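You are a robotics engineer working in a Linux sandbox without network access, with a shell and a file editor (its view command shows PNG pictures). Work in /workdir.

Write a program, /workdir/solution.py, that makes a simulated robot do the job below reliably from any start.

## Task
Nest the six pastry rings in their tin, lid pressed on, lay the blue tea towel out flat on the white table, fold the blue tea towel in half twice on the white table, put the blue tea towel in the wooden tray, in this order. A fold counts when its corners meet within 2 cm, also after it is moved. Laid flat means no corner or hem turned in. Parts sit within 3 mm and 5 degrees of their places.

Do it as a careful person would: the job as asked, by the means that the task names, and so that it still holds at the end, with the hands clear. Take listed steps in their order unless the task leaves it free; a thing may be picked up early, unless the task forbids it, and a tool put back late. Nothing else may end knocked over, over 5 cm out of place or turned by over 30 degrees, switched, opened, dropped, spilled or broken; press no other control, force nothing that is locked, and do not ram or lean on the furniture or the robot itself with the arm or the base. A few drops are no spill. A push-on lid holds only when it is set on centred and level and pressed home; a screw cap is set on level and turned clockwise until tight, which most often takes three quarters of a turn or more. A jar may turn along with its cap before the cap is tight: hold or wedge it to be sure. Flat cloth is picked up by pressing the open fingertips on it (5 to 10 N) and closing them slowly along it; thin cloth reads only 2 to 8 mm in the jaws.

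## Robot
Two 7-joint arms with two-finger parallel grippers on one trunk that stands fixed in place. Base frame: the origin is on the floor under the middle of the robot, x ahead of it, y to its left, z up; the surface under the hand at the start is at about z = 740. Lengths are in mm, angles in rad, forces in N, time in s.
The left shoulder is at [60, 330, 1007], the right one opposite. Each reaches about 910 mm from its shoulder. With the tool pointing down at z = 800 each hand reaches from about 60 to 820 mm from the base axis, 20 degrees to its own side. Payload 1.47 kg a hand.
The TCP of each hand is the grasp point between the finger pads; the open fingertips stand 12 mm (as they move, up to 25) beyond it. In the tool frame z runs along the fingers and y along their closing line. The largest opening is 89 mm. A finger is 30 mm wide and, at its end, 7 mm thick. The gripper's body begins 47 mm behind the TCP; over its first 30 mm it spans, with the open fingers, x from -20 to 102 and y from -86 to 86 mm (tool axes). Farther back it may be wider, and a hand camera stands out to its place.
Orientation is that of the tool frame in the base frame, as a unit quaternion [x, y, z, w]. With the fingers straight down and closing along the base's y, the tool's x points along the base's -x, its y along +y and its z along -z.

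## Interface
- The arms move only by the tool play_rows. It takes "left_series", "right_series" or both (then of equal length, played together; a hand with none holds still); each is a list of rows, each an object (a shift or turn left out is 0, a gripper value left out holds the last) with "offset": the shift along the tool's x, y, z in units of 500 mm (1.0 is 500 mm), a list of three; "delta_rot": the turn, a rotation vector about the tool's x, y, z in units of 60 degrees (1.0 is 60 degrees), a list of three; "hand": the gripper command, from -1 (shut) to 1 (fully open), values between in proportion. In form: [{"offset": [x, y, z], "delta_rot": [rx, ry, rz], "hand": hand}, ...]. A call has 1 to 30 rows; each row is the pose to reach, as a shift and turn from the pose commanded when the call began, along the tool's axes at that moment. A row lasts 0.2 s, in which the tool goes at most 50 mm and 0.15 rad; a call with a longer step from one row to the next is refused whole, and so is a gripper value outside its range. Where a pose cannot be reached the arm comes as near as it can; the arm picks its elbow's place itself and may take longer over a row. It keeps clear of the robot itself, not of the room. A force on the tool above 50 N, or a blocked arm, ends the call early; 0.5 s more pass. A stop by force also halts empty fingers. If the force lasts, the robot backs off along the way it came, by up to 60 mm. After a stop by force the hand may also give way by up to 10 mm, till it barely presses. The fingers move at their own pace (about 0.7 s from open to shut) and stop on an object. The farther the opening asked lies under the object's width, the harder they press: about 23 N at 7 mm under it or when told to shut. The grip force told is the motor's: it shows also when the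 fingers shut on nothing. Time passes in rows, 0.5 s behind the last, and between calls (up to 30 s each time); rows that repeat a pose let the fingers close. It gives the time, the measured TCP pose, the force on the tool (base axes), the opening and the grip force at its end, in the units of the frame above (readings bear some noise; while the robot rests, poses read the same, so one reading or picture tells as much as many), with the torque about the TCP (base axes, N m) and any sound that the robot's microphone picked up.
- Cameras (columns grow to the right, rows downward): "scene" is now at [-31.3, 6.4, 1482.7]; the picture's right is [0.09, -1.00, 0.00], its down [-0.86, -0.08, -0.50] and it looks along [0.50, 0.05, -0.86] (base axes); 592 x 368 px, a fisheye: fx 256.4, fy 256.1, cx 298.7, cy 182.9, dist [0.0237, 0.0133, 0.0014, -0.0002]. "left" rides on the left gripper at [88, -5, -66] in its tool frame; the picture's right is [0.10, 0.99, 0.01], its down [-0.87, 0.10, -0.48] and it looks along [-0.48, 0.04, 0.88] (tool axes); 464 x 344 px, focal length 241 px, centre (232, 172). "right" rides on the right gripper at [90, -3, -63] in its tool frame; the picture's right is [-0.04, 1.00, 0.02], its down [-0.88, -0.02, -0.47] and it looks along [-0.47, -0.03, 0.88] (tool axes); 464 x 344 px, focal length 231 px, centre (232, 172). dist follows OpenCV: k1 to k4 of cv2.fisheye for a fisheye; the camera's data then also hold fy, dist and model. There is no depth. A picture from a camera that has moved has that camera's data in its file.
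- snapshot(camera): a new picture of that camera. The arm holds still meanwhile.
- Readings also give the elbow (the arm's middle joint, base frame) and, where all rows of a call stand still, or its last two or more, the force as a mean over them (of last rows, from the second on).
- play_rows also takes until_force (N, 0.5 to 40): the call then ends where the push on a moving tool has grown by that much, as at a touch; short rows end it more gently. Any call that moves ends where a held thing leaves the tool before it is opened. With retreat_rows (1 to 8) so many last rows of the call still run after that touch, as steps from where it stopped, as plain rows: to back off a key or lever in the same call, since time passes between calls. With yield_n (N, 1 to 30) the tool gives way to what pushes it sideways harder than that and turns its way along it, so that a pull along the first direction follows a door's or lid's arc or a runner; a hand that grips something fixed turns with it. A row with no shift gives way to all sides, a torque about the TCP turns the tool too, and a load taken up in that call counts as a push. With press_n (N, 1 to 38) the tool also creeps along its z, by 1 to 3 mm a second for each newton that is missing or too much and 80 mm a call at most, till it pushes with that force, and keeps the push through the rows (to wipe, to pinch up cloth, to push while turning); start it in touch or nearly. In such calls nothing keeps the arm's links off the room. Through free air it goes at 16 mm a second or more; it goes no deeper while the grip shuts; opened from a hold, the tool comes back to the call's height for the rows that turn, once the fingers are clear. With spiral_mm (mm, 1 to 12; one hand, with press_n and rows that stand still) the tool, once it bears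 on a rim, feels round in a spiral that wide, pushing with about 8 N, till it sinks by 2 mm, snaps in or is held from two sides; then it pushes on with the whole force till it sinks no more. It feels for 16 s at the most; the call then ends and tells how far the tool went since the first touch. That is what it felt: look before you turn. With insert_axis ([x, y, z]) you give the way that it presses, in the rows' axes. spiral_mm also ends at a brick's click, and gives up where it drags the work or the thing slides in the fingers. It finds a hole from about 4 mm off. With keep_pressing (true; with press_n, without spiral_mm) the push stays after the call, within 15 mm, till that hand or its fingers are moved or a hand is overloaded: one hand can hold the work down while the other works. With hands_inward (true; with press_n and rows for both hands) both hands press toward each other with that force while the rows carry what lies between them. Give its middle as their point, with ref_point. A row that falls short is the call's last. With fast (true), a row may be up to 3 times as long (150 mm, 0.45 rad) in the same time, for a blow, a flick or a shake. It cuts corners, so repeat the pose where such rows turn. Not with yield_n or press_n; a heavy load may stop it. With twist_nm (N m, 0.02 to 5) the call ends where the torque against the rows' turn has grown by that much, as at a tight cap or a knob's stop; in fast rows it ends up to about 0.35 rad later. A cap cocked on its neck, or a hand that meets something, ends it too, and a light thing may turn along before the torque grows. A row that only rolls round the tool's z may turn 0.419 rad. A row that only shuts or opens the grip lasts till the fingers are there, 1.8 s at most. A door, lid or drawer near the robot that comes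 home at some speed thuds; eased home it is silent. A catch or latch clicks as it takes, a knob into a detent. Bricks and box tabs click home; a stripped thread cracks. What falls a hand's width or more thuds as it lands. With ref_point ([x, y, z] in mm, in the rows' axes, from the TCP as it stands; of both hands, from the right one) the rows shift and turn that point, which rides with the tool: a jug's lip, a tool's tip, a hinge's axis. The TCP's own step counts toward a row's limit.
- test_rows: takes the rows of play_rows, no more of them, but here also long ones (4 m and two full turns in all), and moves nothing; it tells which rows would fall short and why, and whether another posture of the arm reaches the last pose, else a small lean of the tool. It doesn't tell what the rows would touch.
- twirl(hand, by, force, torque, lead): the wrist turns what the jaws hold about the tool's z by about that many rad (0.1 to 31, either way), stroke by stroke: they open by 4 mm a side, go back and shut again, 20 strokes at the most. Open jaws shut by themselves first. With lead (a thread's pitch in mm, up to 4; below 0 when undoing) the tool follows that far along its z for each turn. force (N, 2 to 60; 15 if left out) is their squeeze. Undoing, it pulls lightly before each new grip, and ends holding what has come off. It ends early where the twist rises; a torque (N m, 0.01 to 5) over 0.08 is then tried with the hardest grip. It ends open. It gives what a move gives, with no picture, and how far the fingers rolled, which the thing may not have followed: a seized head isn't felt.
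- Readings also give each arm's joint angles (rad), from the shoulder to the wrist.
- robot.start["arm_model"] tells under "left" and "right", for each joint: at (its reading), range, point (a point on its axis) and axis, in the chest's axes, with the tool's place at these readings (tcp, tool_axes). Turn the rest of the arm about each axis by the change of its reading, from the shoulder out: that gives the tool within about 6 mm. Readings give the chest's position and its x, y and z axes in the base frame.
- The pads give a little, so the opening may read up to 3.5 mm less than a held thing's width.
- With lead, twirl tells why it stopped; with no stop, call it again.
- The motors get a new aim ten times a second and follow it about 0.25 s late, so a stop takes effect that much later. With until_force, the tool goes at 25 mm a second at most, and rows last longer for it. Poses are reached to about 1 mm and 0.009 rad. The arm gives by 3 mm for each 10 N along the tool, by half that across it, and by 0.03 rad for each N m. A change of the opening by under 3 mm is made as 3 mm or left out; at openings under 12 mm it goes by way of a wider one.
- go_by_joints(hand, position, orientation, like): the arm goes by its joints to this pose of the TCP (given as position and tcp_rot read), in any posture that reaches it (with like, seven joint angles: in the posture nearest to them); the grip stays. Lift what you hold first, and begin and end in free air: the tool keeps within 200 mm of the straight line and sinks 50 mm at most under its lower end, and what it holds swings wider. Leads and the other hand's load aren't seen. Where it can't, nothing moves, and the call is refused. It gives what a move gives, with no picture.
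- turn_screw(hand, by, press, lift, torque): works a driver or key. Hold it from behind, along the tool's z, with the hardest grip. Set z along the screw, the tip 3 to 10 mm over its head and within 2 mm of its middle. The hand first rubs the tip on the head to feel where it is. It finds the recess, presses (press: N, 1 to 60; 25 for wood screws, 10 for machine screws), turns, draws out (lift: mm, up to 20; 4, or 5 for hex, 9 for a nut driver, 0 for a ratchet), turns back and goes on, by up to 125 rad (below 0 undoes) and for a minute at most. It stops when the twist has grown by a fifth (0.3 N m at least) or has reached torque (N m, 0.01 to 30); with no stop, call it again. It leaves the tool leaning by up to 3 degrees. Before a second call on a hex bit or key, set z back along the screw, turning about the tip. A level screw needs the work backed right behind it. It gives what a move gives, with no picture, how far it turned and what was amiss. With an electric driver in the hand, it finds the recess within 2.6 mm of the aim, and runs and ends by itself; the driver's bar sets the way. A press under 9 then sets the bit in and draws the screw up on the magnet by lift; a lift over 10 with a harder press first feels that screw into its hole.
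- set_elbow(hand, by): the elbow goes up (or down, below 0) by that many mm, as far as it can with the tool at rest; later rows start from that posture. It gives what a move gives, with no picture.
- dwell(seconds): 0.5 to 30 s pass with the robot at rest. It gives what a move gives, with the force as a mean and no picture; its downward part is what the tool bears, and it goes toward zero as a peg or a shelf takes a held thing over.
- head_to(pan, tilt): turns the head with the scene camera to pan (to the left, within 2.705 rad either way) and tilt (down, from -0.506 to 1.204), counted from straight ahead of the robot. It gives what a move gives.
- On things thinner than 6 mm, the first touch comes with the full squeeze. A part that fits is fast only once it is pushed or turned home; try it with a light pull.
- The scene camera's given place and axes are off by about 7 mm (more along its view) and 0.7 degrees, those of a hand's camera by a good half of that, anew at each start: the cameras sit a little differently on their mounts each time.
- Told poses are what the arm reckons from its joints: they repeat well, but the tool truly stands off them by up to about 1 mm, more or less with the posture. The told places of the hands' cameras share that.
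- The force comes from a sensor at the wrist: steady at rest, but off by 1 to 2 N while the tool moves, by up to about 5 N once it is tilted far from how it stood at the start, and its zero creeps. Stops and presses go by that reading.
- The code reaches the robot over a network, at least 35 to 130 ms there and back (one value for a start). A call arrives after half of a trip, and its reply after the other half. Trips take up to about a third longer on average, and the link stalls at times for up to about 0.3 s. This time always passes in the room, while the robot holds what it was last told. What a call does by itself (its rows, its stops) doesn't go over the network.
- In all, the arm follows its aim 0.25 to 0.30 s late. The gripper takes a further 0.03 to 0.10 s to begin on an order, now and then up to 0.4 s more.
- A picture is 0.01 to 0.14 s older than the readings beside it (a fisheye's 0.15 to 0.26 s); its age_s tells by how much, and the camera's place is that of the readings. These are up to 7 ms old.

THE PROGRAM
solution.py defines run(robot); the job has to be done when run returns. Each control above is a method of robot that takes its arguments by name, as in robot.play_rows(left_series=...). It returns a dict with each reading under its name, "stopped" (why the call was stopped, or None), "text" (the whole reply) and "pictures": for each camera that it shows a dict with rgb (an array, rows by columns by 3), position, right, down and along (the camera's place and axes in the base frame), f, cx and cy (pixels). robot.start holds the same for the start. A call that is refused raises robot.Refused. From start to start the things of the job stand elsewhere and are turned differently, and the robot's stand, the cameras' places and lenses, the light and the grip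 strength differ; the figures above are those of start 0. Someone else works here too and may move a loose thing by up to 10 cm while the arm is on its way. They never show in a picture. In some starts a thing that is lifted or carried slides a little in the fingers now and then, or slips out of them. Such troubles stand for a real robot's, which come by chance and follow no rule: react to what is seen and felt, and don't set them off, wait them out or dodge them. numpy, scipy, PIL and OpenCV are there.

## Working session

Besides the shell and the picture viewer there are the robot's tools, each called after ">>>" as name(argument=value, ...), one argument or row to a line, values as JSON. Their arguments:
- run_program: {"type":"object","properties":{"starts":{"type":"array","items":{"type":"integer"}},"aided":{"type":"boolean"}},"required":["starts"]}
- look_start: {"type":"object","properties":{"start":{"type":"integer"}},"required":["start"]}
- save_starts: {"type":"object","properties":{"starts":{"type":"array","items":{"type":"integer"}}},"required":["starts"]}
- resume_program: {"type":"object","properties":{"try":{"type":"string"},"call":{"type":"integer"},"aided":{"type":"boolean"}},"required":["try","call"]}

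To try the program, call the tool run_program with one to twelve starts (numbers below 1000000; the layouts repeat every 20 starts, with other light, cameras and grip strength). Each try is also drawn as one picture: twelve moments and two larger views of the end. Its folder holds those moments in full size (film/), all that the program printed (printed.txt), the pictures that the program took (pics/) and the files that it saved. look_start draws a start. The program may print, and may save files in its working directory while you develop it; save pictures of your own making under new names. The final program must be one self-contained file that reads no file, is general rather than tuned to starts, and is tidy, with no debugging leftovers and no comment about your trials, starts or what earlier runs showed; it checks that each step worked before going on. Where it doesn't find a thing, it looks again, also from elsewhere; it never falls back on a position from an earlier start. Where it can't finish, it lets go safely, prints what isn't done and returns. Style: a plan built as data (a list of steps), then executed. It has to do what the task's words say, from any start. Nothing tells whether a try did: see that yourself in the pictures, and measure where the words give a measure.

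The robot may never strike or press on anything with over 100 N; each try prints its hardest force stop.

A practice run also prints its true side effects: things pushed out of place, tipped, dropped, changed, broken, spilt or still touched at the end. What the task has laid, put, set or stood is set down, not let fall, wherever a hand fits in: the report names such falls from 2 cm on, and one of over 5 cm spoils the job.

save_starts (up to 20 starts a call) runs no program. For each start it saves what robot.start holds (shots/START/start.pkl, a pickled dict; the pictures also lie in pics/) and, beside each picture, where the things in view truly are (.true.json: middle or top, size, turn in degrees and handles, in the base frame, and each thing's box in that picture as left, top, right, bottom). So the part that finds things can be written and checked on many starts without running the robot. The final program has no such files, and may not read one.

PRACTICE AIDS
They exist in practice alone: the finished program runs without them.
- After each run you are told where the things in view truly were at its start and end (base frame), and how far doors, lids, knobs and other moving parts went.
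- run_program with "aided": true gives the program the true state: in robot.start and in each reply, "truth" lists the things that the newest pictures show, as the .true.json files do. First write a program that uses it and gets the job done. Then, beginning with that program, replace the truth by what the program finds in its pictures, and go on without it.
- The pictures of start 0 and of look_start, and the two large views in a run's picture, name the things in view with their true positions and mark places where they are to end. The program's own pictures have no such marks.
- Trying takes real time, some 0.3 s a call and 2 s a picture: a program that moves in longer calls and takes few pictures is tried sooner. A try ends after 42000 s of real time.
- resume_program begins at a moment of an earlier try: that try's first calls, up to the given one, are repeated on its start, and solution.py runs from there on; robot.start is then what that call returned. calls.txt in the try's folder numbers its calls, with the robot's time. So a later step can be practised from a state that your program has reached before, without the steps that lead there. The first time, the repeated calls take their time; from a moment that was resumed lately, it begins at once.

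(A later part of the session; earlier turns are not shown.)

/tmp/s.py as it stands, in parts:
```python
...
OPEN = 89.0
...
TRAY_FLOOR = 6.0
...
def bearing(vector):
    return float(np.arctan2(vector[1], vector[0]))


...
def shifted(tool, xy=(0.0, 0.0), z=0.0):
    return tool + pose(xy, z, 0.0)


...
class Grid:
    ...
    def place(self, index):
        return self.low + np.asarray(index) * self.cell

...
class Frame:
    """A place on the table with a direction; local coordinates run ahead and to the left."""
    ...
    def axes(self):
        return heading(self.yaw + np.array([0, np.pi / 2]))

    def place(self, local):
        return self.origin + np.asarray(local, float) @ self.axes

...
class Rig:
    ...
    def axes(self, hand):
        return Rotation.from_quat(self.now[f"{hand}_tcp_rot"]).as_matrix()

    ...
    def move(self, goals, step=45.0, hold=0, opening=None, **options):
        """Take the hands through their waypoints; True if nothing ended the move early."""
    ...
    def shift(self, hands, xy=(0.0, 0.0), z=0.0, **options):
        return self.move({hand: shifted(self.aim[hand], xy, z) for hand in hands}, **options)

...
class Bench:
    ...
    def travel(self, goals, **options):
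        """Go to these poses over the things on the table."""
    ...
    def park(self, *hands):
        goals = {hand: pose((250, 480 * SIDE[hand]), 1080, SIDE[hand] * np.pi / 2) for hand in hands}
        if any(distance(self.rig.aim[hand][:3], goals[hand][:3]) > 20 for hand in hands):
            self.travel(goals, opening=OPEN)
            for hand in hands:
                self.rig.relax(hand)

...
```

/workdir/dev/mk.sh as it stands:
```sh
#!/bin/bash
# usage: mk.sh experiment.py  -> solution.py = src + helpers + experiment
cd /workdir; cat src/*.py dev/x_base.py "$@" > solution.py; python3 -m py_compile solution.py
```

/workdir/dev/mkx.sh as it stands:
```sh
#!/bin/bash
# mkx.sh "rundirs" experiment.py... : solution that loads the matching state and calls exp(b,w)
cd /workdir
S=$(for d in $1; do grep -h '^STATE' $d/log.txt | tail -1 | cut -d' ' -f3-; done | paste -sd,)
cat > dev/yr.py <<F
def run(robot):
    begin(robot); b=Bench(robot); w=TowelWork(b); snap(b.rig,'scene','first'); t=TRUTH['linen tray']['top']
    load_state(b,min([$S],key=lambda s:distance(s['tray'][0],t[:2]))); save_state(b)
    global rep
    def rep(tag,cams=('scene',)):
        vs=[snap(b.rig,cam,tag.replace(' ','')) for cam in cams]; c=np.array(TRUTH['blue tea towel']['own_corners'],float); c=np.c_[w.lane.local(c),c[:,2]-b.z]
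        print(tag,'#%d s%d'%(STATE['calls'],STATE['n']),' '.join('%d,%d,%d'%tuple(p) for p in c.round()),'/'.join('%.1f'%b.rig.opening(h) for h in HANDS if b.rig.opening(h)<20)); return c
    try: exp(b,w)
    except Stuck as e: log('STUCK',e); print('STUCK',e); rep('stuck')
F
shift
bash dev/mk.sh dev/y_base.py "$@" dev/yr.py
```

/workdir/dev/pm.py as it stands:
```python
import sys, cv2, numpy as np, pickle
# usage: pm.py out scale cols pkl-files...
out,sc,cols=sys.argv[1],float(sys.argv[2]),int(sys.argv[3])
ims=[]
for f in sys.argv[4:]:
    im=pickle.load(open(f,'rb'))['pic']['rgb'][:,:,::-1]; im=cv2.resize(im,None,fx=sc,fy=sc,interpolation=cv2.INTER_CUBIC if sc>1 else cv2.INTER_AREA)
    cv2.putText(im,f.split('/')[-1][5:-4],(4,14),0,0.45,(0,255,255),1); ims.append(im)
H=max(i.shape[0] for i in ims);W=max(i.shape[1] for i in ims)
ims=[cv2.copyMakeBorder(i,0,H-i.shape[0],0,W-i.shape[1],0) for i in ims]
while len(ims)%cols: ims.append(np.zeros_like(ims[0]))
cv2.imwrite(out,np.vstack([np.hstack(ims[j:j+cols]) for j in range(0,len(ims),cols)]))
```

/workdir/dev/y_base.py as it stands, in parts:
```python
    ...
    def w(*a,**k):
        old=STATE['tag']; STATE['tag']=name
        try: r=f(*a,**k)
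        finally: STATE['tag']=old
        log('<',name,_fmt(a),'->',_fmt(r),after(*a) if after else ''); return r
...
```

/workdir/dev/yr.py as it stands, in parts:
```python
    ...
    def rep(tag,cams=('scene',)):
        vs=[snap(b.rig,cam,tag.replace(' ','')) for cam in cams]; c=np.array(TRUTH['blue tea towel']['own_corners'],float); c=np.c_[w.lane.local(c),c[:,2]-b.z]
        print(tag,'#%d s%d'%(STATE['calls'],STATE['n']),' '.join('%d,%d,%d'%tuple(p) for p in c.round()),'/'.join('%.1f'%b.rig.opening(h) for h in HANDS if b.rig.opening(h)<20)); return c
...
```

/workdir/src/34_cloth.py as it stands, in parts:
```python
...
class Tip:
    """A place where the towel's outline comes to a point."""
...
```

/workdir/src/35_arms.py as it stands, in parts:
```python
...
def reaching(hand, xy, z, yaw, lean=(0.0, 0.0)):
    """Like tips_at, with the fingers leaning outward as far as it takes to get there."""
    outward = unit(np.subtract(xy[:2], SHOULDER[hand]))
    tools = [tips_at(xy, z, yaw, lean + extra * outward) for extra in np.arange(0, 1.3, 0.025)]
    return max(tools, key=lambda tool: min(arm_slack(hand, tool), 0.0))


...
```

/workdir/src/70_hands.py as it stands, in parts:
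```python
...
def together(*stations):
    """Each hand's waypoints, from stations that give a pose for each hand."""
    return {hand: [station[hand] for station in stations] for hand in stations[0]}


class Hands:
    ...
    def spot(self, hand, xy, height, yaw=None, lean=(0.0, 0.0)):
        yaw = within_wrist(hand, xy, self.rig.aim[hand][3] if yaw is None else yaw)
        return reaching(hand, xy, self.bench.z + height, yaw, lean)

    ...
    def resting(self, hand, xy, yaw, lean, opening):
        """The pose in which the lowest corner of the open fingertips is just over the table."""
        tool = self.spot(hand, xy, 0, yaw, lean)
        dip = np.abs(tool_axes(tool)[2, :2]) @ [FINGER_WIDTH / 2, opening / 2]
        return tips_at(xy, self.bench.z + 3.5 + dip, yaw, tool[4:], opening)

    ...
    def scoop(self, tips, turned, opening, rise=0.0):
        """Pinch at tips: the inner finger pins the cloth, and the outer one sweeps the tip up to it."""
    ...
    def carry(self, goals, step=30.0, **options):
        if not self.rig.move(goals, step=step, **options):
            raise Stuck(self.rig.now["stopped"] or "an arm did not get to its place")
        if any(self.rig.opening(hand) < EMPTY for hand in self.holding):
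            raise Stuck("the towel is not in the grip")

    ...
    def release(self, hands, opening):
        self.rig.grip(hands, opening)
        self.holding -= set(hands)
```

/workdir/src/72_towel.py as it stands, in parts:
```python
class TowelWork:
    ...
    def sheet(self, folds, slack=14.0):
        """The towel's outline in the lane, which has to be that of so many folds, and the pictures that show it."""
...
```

View /workdir/view/a.png

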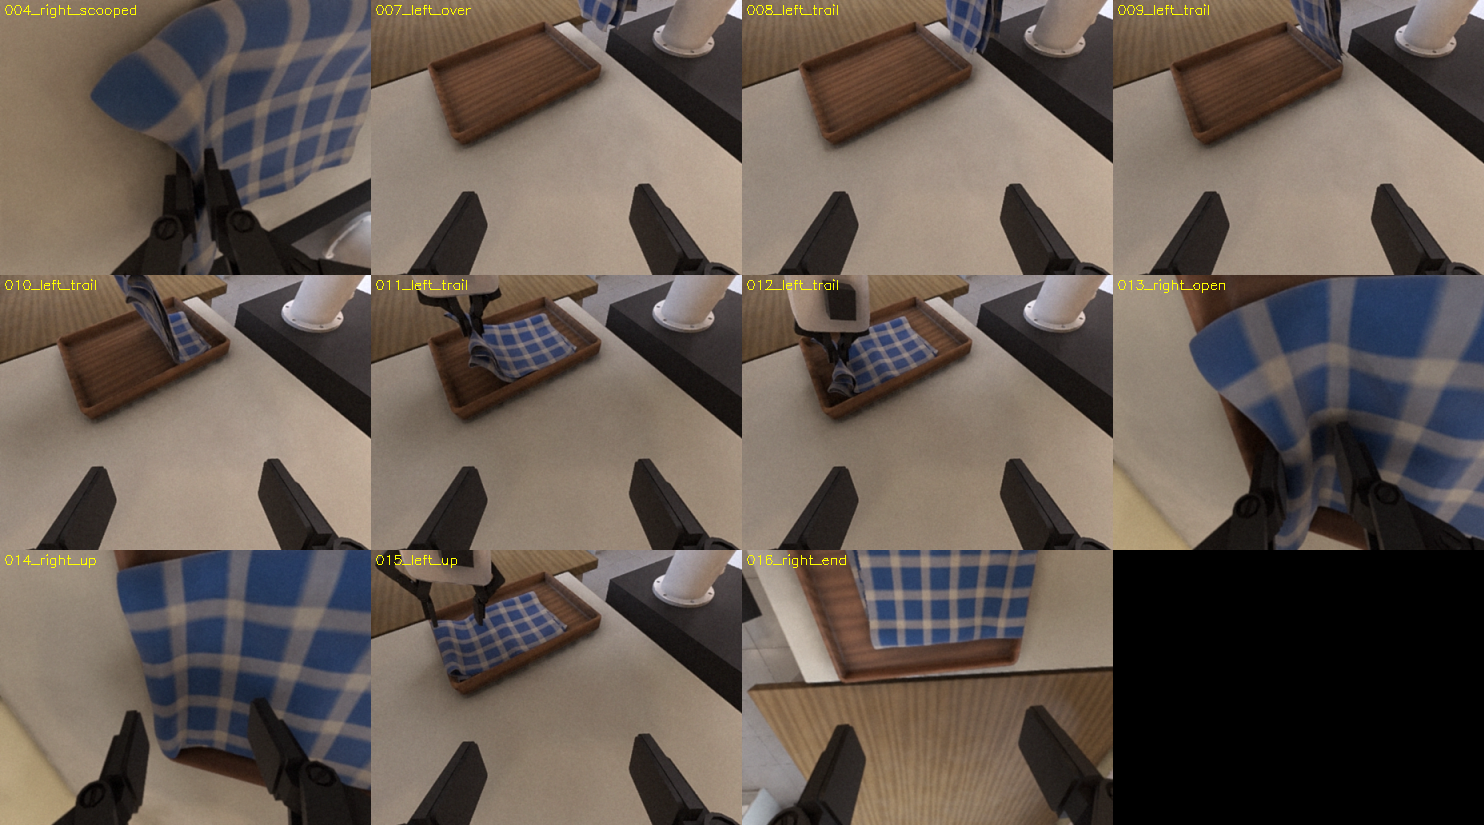

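```bash
cd /workdir && cat > dev/z16.py <<'E'
def exp(b,w):
    rig,hands,lane,tray=b.rig,w.hands,w.lane,b.tray
    c=w.sheet(2)[0].corners; b.park('left')
    start=Frame(c.mean(0),bearing([-1,1,1,-1]@c)); goal=Frame(tray.place((0,115+82+45)),tray.yaw-np.pi/2)
    def pr(f,h=5): return {'right':shifted(hands.resting('right',f.origin,f.yaw-np.pi/2,(0,0),80),z=h)}
    hands.carry(together(pr(start,60),pr(start)),opening=80)
    rig.move(together(*map(pr,(start,start,start,goal))),step=12,press_n=3); rig.shift(['right'],z=60)
    hands.carry({'left':hands.spot('left',lane.place((330,0)),130,0.3*np.pi,(-0.55,-0.85))},step=45); rep('slid',('left',))
    tip=Tip(goal.place((82,0)),-goal.axes[0],np.pi)
    hands.scoop({'right':tip},2,56,4.0); rep('scooped',('left',))
    def over(y,height,lean=0.0):
        return hands.spot("right", tray.place((0,y)), TRAY_FLOOR + height, tray.yaw - np.pi, -lean * tray.axes[1])
    for p in ((180,85,0.2),(130,90,0.2),(80,85,0.2),(30,70,0.2),(-15,50,0.3),(-45,18,0.4)):
        hands.carry({"right": over(*p)},step=15); rep('trail',('left',))
    hands.release(['right'],30)
    rig.shift(['right'],z=35,opening=60); rep('up',('right','left'))
    b.park('left')
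    b.travel({"right": reaching("right", tray.place((0, 30)), b.z + 230, tray.yaw - np.pi / 2)},opening=OPEN); rep('end',('right',))
E
bash dev/mkx.sh runs/051_start8 dev/z16.py
```

```text
(no output)
```

>>> resume_program(
  try="058_start8",
  call=337,
  aided=true,
)

```text
start 8: the program ran to its end; ended at 682 s after 34 calls; force stops 0; side effects: none; picture: runs/062_start8/film.png
truly, at the start (base frame, mm): smallest pastry ring middle [474.0, 29.0, 749.0], turned -151.0 degrees; very small pastry ring middle [306.0, 112.0, 749.0], turned 53.0 degrees; small pastry ring middle [300.0, -129.0, 749.0], turned 176.0 degrees; medium pastry ring middle [362.0, 27.0, 749.0], turned 71.0 degrees; large pastry ring middle [490.0, -241.0, 749.0], turned -107.0 degrees; largest pastry ring middle [308.0, -233.0, 749.0], turned 128.0 degrees; tin lid middle [352.0, 178.0, 748.0], turned 179.0 degrees; blue tea towel middle [499.0, -67.0, 759.0], its own corners [[614.0, 8.0, 740.0], [578.0, -75.0, 742.0], [382.0, -146.0, 735.0], [582.0, -14.0, 783.0]], 16% lying open; white table top [566.0, 264.0, 734.0], turned -90.0 degrees; linen tray top [441.0, -435.0, 740.0], turned -87.0 degrees; ring tin middle [479.0, 169.0, 753.0], turned -139.0 degrees; green t-shirt middle [456.0, 444.0, 763.0], its own corners (two of the hem, then the upper outer ends) [[508.0, 386.0, 736.0], [419.0, 423.0, 736.0], [519.0, 503.0, 736.0], [503.0, 461.0, 771.0]], the middle of its top edge [492.0, 469.0, 764.0], 22% lying open; wooden tray middle [441.0, -435.0, 749.0], turned -87.0 degrees
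truly, at the end (base frame, mm): tin lid middle [481.0, 170.0, 779.0], turned 179.0 degrees; blue tea towel middle [440.0, -420.0, 745.0], its own corners [[327.0, -360.0, 760.0], [323.0, -345.0, 746.0], [325.0, -343.0, 747.0], [325.0, -362.0, 760.0]], 26% lying open; white table top [566.0, 264.0, 734.0], turned -90.0 degrees; linen tray top [441.0, -435.0, 740.0], turned -87.0 degrees; wooden tray middle [441.0, -435.0, 749.0], turned -87.0 degrees; green t-shirt middle [456.0, 444.0, 763.0], its own corners (two of the hem, then the upper outer ends) [[508.0, 386.0, 736.0], [419.0, 423.0, 736.0], [519.0, 503.0, 736.0], [503.0, 461.0, 771.0]], the middle of its top edge [492.0, 469.0, 764.0], 22% lying open
slid #11 s4 83,-31,14 82,-33,6 86,-20,1 83,-33,12 
scooped #15 s5 86,-17,16 82,-16,6 85,-3,1 84,-18,15 3.4
trail #17 s6 89,-98,9 85,-99,5 88,-86,1 85,-99,8 3.4
trail #19 s7 93,-151,9 88,-152,5 91,-139,1 88,-152,7 3.4
trail #21 s8 96,-187,9 91,-188,6 94,-175,1 91,-188,8 3.4
trail #23 s9 101,-204,18 95,-206,5 100,-199,0 97,-204,18 3.4
trail #25 s10 98,-267,20 96,-255,10 97,-254,12 95,-269,19 3.4
trail #27 s11 101,-271,20 98,-260,11 100,-258,12 98,-273,20 3.4
up #31 s13 102,-275,25 98,-260,11 100,-258,12 100,-277,25 
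end #34 s14 102,-275,25 98,-260,11 100,-258,12 100,-277,25
```

```bash
cd /workdir/runs/062_start8; python3 ../../dev/pm.py ../../view/a.png 0.8 4 $(ls snap* | tail -n +4 | grep -v scene)
```

```text
(no output)
```

View /workdir/view/a.png

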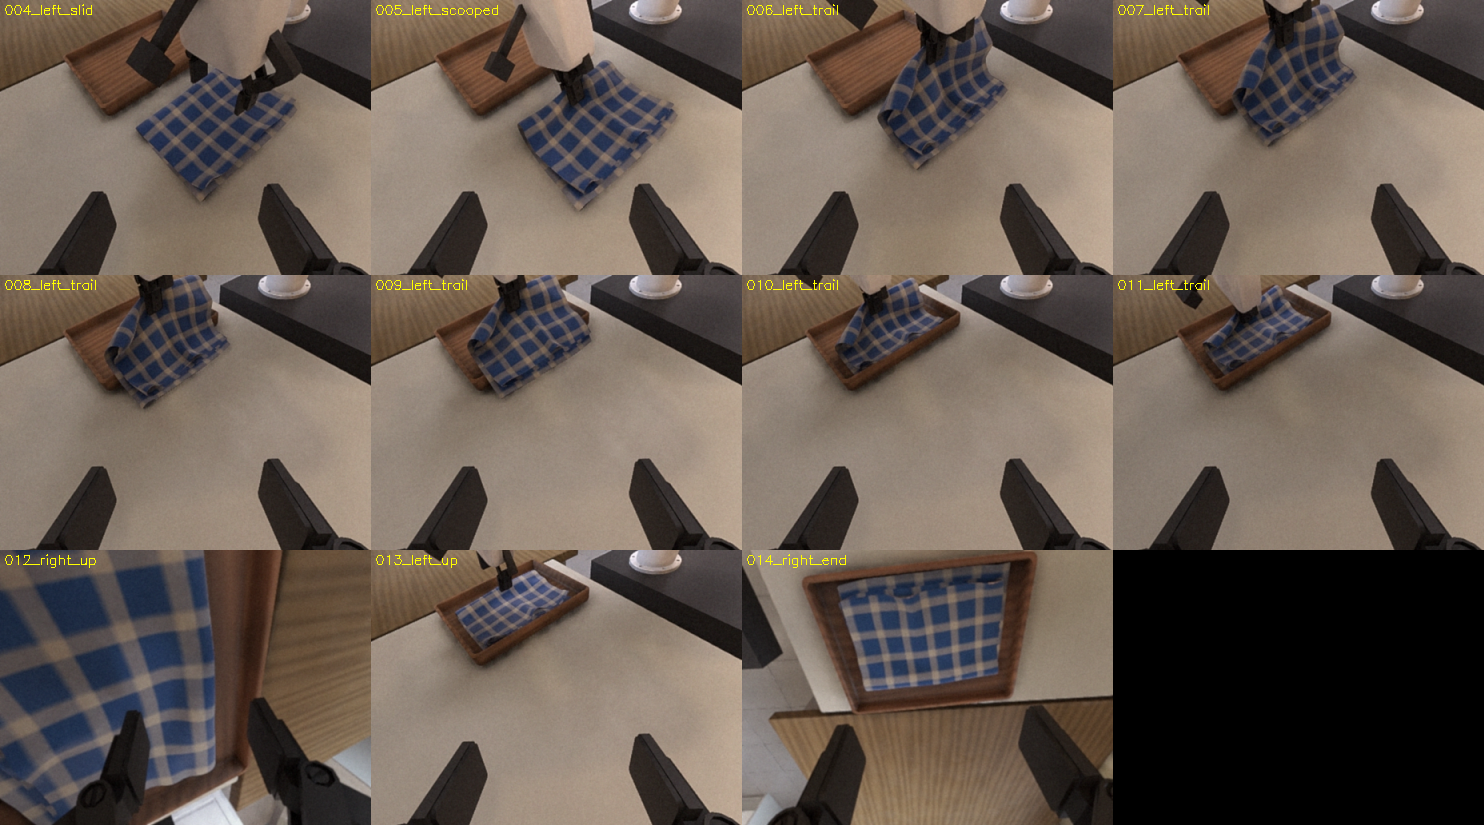

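```bash
cd /workdir && wc -l src/*.py && cat src/00_head.py src/70_hands.py
```

```text
   57 src/00_head.py
   80 src/10_geometry.py
   90 src/20_view.py
   67 src/25_mount.py
  136 src/30_circles.py
   64 src/32_scene.py
  158 src/34_cloth.py
   49 src/35_arms.py
  115 src/40_rig.py
  126 src/50_bench.py
  225 src/60_tin.py
  124 src/70_hands.py
  380 src/72_towel.py
   57 src/90_plan.py
 1728 total
"""Nest six pastry rings in their tin, close it, then spread, fold and put away a tea towel.

Lengths are in mm, angles in rad and forces in N; places are in the robot's base frame.
"""
from contextlib import suppress
from dataclasses import dataclass
from functools import partial
from typing import Callable, Optional

import cv2
import numpy as np
from scipy import ndimage, optimize, signal
from scipy.spatial.distance import cdist
from scipy.spatial.transform import Rotation

HANDS = ("left", "right")
SIDE = {"left": 1, "right": -1}
OTHER = {"left": "right", "right": "left"}
SHOULDER = {hand: np.array([60.0, 330.0 * SIDE[hand]]) for hand in HANDS}
EASY_REACH = 630.0  # from the shoulder, seen from above, with the tool pointing down
FULL_REACH = 690.0
SHOULDER_Z = 1007.0
ARM_LENGTH = 636.0  # from the shoulder to the wrist's bend, a little short of straight
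WRIST_CRANK = 76.0
WRIST_LENGTH = 247.0
WRIST_RANGE = 2.85
EASY_POSTURE = [-0.4, -0.8, -0.1, 2.4, -0.1, 1.6, -2.1]  # of a parked arm, far from its joints' ends
OPEN = 89.0
FINGER_WIDTH = 30.0
FINGER_THICKNESS = 7.0
ROUGH_TABLE_Z = 740.0

RING_NAMES = ("largest", "large", "medium", "small", "very small", "smallest")
RING_RADII = (29.5, 25.7, 21.9, 18.1, 14.3, 10.5)
RING_HEIGHT = 30.0
WALL = 1.8
TIN_RADIUS = 34.1
TIN_HEIGHT = 37.0
TIN_FLOOR = 4.0
LID_RADIUS = 37.0
LID_HEIGHT = 9.0
LID_SEAT = 30.0  # the height of the lid's lower edge on the closed tin
KNOB_RADIUS = 11.0
KNOB_TOP = 28.0
TRAY_SIZE = (300.0, 230.0)
TRAY_HEIGHT = 30.0
TRAY_FLOOR = 6.0
TOWEL_LENGTH = 470.0
TOWEL_WIDTH = 330.0
TOWEL_ROWS = 12  # of blue squares, each with a pale stripe on one side
STRIPE = 0.3  # the stripe's share of a row


class Stuck(Exception):
    """A step cannot be finished."""


# ---------------------------------------------------------------- handling the towel

HANG_DEPTH = 180.0
HANG = 485.0  # fingertips this far over the table hold the towel clear of it by a short edge
ELBOW_ROOM = 27.0  # what the fingers need around a corner
OVERHANG = 24.0
ONE_PLEAT = 3.1  # shut jaws that read more than this hold several layers
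EMPTY = 0.7  # shut jaws that read less than this hold no cloth
# By the number of folds: the depth and height from which the towel is looked at, its length along the lane and its width.
SHAPES = ((270, 260, TOWEL_LENGTH, TOWEL_WIDTH), (190, 170, TOWEL_LENGTH / 2, TOWEL_WIDTH),
          (160, 150, TOWEL_WIDTH / 2, TOWEL_LENGTH / 2))


def together(*stations):
    """Each hand's waypoints, from stations that give a pose for each hand."""
    return {hand: [station[hand] for station in stations] for hand in stations[0]}


class Hands:
    """Pinches, carries and lets go of cloth."""

    def __init__(self, bench):
        self.bench, self.rig = bench, bench.rig
        self.holding = set()

    def spot(self, hand, xy, height, yaw=None, lean=(0.0, 0.0)):
        yaw = within_wrist(hand, xy, self.rig.aim[hand][3] if yaw is None else yaw)
        return reaching(hand, xy, self.bench.z + height, yaw, lean)

    def tips(self, hand):
        return self.rig.position(hand) + fingertip(0) * self.rig.axes(hand)[:, 2]

    def across(self, hand, tip, turned=1.0):
        """The yaw at which the jaws close along a tip's middle line, nearest to so many right angles of outward turn."""
        yaws = yaw_choices(hand, tip.place, bearing(tip.inward) + np.pi / 2)
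        return min(yaws, key=lambda yaw: abs(yaw - SIDE[hand] * turned * np.pi / 2))

    def span(self):
        return distance(self.tips("left"), self.tips("right"))

    def resting(self, hand, xy, yaw, lean, opening):
        """The pose in which the lowest corner of the open fingertips is just over the table."""
        tool = self.spot(hand, xy, 0, yaw, lean)
        dip = np.abs(tool_axes(tool)[2, :2]) @ [FINGER_WIDTH / 2, opening / 2]
        return tips_at(xy, self.bench.z + 3.5 + dip, yaw, tool[4:], opening)

    def pinch(self, shapes, opening):
        """Press the open fingertips on the cloth and close them; shapes give each hand's pose by opening."""
        rig = self.rig
        openings = np.r_[[opening] * 4, np.linspace(opening, 0, int(opening / 5.5) + 1)[1:], 0, 0]
        paths = {hand: [shape(width) for width in openings] for hand, shape in shapes.items()}
        self.carry({hand: [shifted(path[0], z=70), path[0]] for hand, path in paths.items()}, step=25, opening=opening)
        rig.move(paths, opening=openings, press_n=7)
        if any(rig.opening(hand) > 14 for hand in shapes):
            rig.grip(shapes, opening)
            raise Stuck("the fingers closed on something other than the towel")
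        self.holding |= set(shapes)
        self.carry({hand: shifted(path[-1], z=22) for hand, path in paths.items()})

    def scoop(self, tips, turned, opening, rise=0.0):
        """Pinch at tips: the inner finger pins the cloth, and the outer one sweeps the tip up to it."""
        def shape(hand, width):
            tip, tilt = tips[hand], min(np.arcsin(min(rise / (width + FINGER_THICKNESS), 1.0)), 0.36)
            middle = tip.place + (opening - 6 - np.cos(tilt) * width / 2) * tip.inward
            tool = self.resting(hand, middle, self.across(hand, tip, turned), tilt * tip.inward, opening)
            return shifted(tool, z=np.sin(tilt) * (width - opening) / 2)

        self.pinch({hand: partial(shape, hand) for hand in tips}, opening)

    def gather(self, grips, opening, floor=0.0):
        """Pinch up a pleat between both fingers; grips give each hand's place, yaw and lean."""
        tools = {hand: shifted(self.resting(hand, *grip, opening), z=floor) for hand, grip in grips.items()}
        self.pinch({hand: lambda _, tool=tool: tool for hand, tool in tools.items()}, opening)

    def clasp(self, hand, place, inward, yaw):
        """Take all layers by their faces where they overhang the table: one finger raises them from below."""
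        tilt = 0.5

        def jaws(ahead, height, width=OPEN):
            middle = place + (ahead + np.cos(tilt) * width / 2) * inward
            return tips_at(middle, self.bench.z + height + np.sin(tilt) * width / 2, yaw, tilt * inward, width)

        self.carry({hand: [jaws(-15, 50), jaws(-15, 8)]}, step=20, opening=OPEN)
        self.carry({hand: jaws(-15, -26)}, step=5, until_force=5)
        self.carry({hand: [jaws(16, -26), jaws(20, -14), jaws(26, -3), jaws(35, 7)]}, step=7)
        widths = np.linspace(OPEN, 0, 9)[1:]
        self.holding.add(hand)
        self.carry({hand: [jaws(35, 7, width) for width in widths]}, opening=widths)

    def carry(self, goals, step=30.0, **options):
        if not self.rig.move(goals, step=step, **options):
            raise Stuck(self.rig.now["stopped"] or "an arm did not get to its place")
        if any(self.rig.opening(hand) < EMPTY for hand in self.holding):
            raise Stuck("the towel is not in the grip")

    def stretch(self, limit):
        """Draw the hands this far apart, or till the cloth between them is just taut; gives their distance."""
        rig = self.rig
        apart = unit((self.tips("left") - self.tips("right"))[:2])
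        slack = (rig.force("right") - rig.force("left"))[:2] @ apart
        for _ in range(6):
            way = max(limit - self.span(), 2.0) / 2 * apart
            if rig.move({hand: shifted(rig.aim[hand], SIDE[hand] * way) for hand in HANDS}, step=3, until_force=1.3):
                break
            if (rig.force("right") - rig.force("left"))[:2] @ apart - slack > 1.0:
                self.carry({hand: shifted(rig.aim[hand], -3.5 * SIDE[hand] * apart) for hand in HANDS})
                break
        return self.span()

    def press(self, tips, floor=0.0, pull=0.0):
        """Stroke tips down with the shut fingers, press on them and draw them outward by `pull`."""
        def pads(inset, height=0.0):
            return {hand: shifted(self.resting(hand, tip.place + inset * tip.inward, self.across(hand, tip), (0.0, 0.0), 0),
                                  z=floor + height) for hand, tip in tips.items()}

        self.carry(together(pads(60, 50), pads(50, 3), pads(16)), step=25, opening=0)
        self.rig.move(together(*[pads(16)] * 6, *[pads(16 - pull)] * 3, pads(16 - pull / 2)), step=3, press_n=6)
        self.carry(pads(16 - pull / 2, 60))

    def release(self, hands, opening):
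        self.rig.grip(hands, opening)
        self.holding -= set(hands)
```

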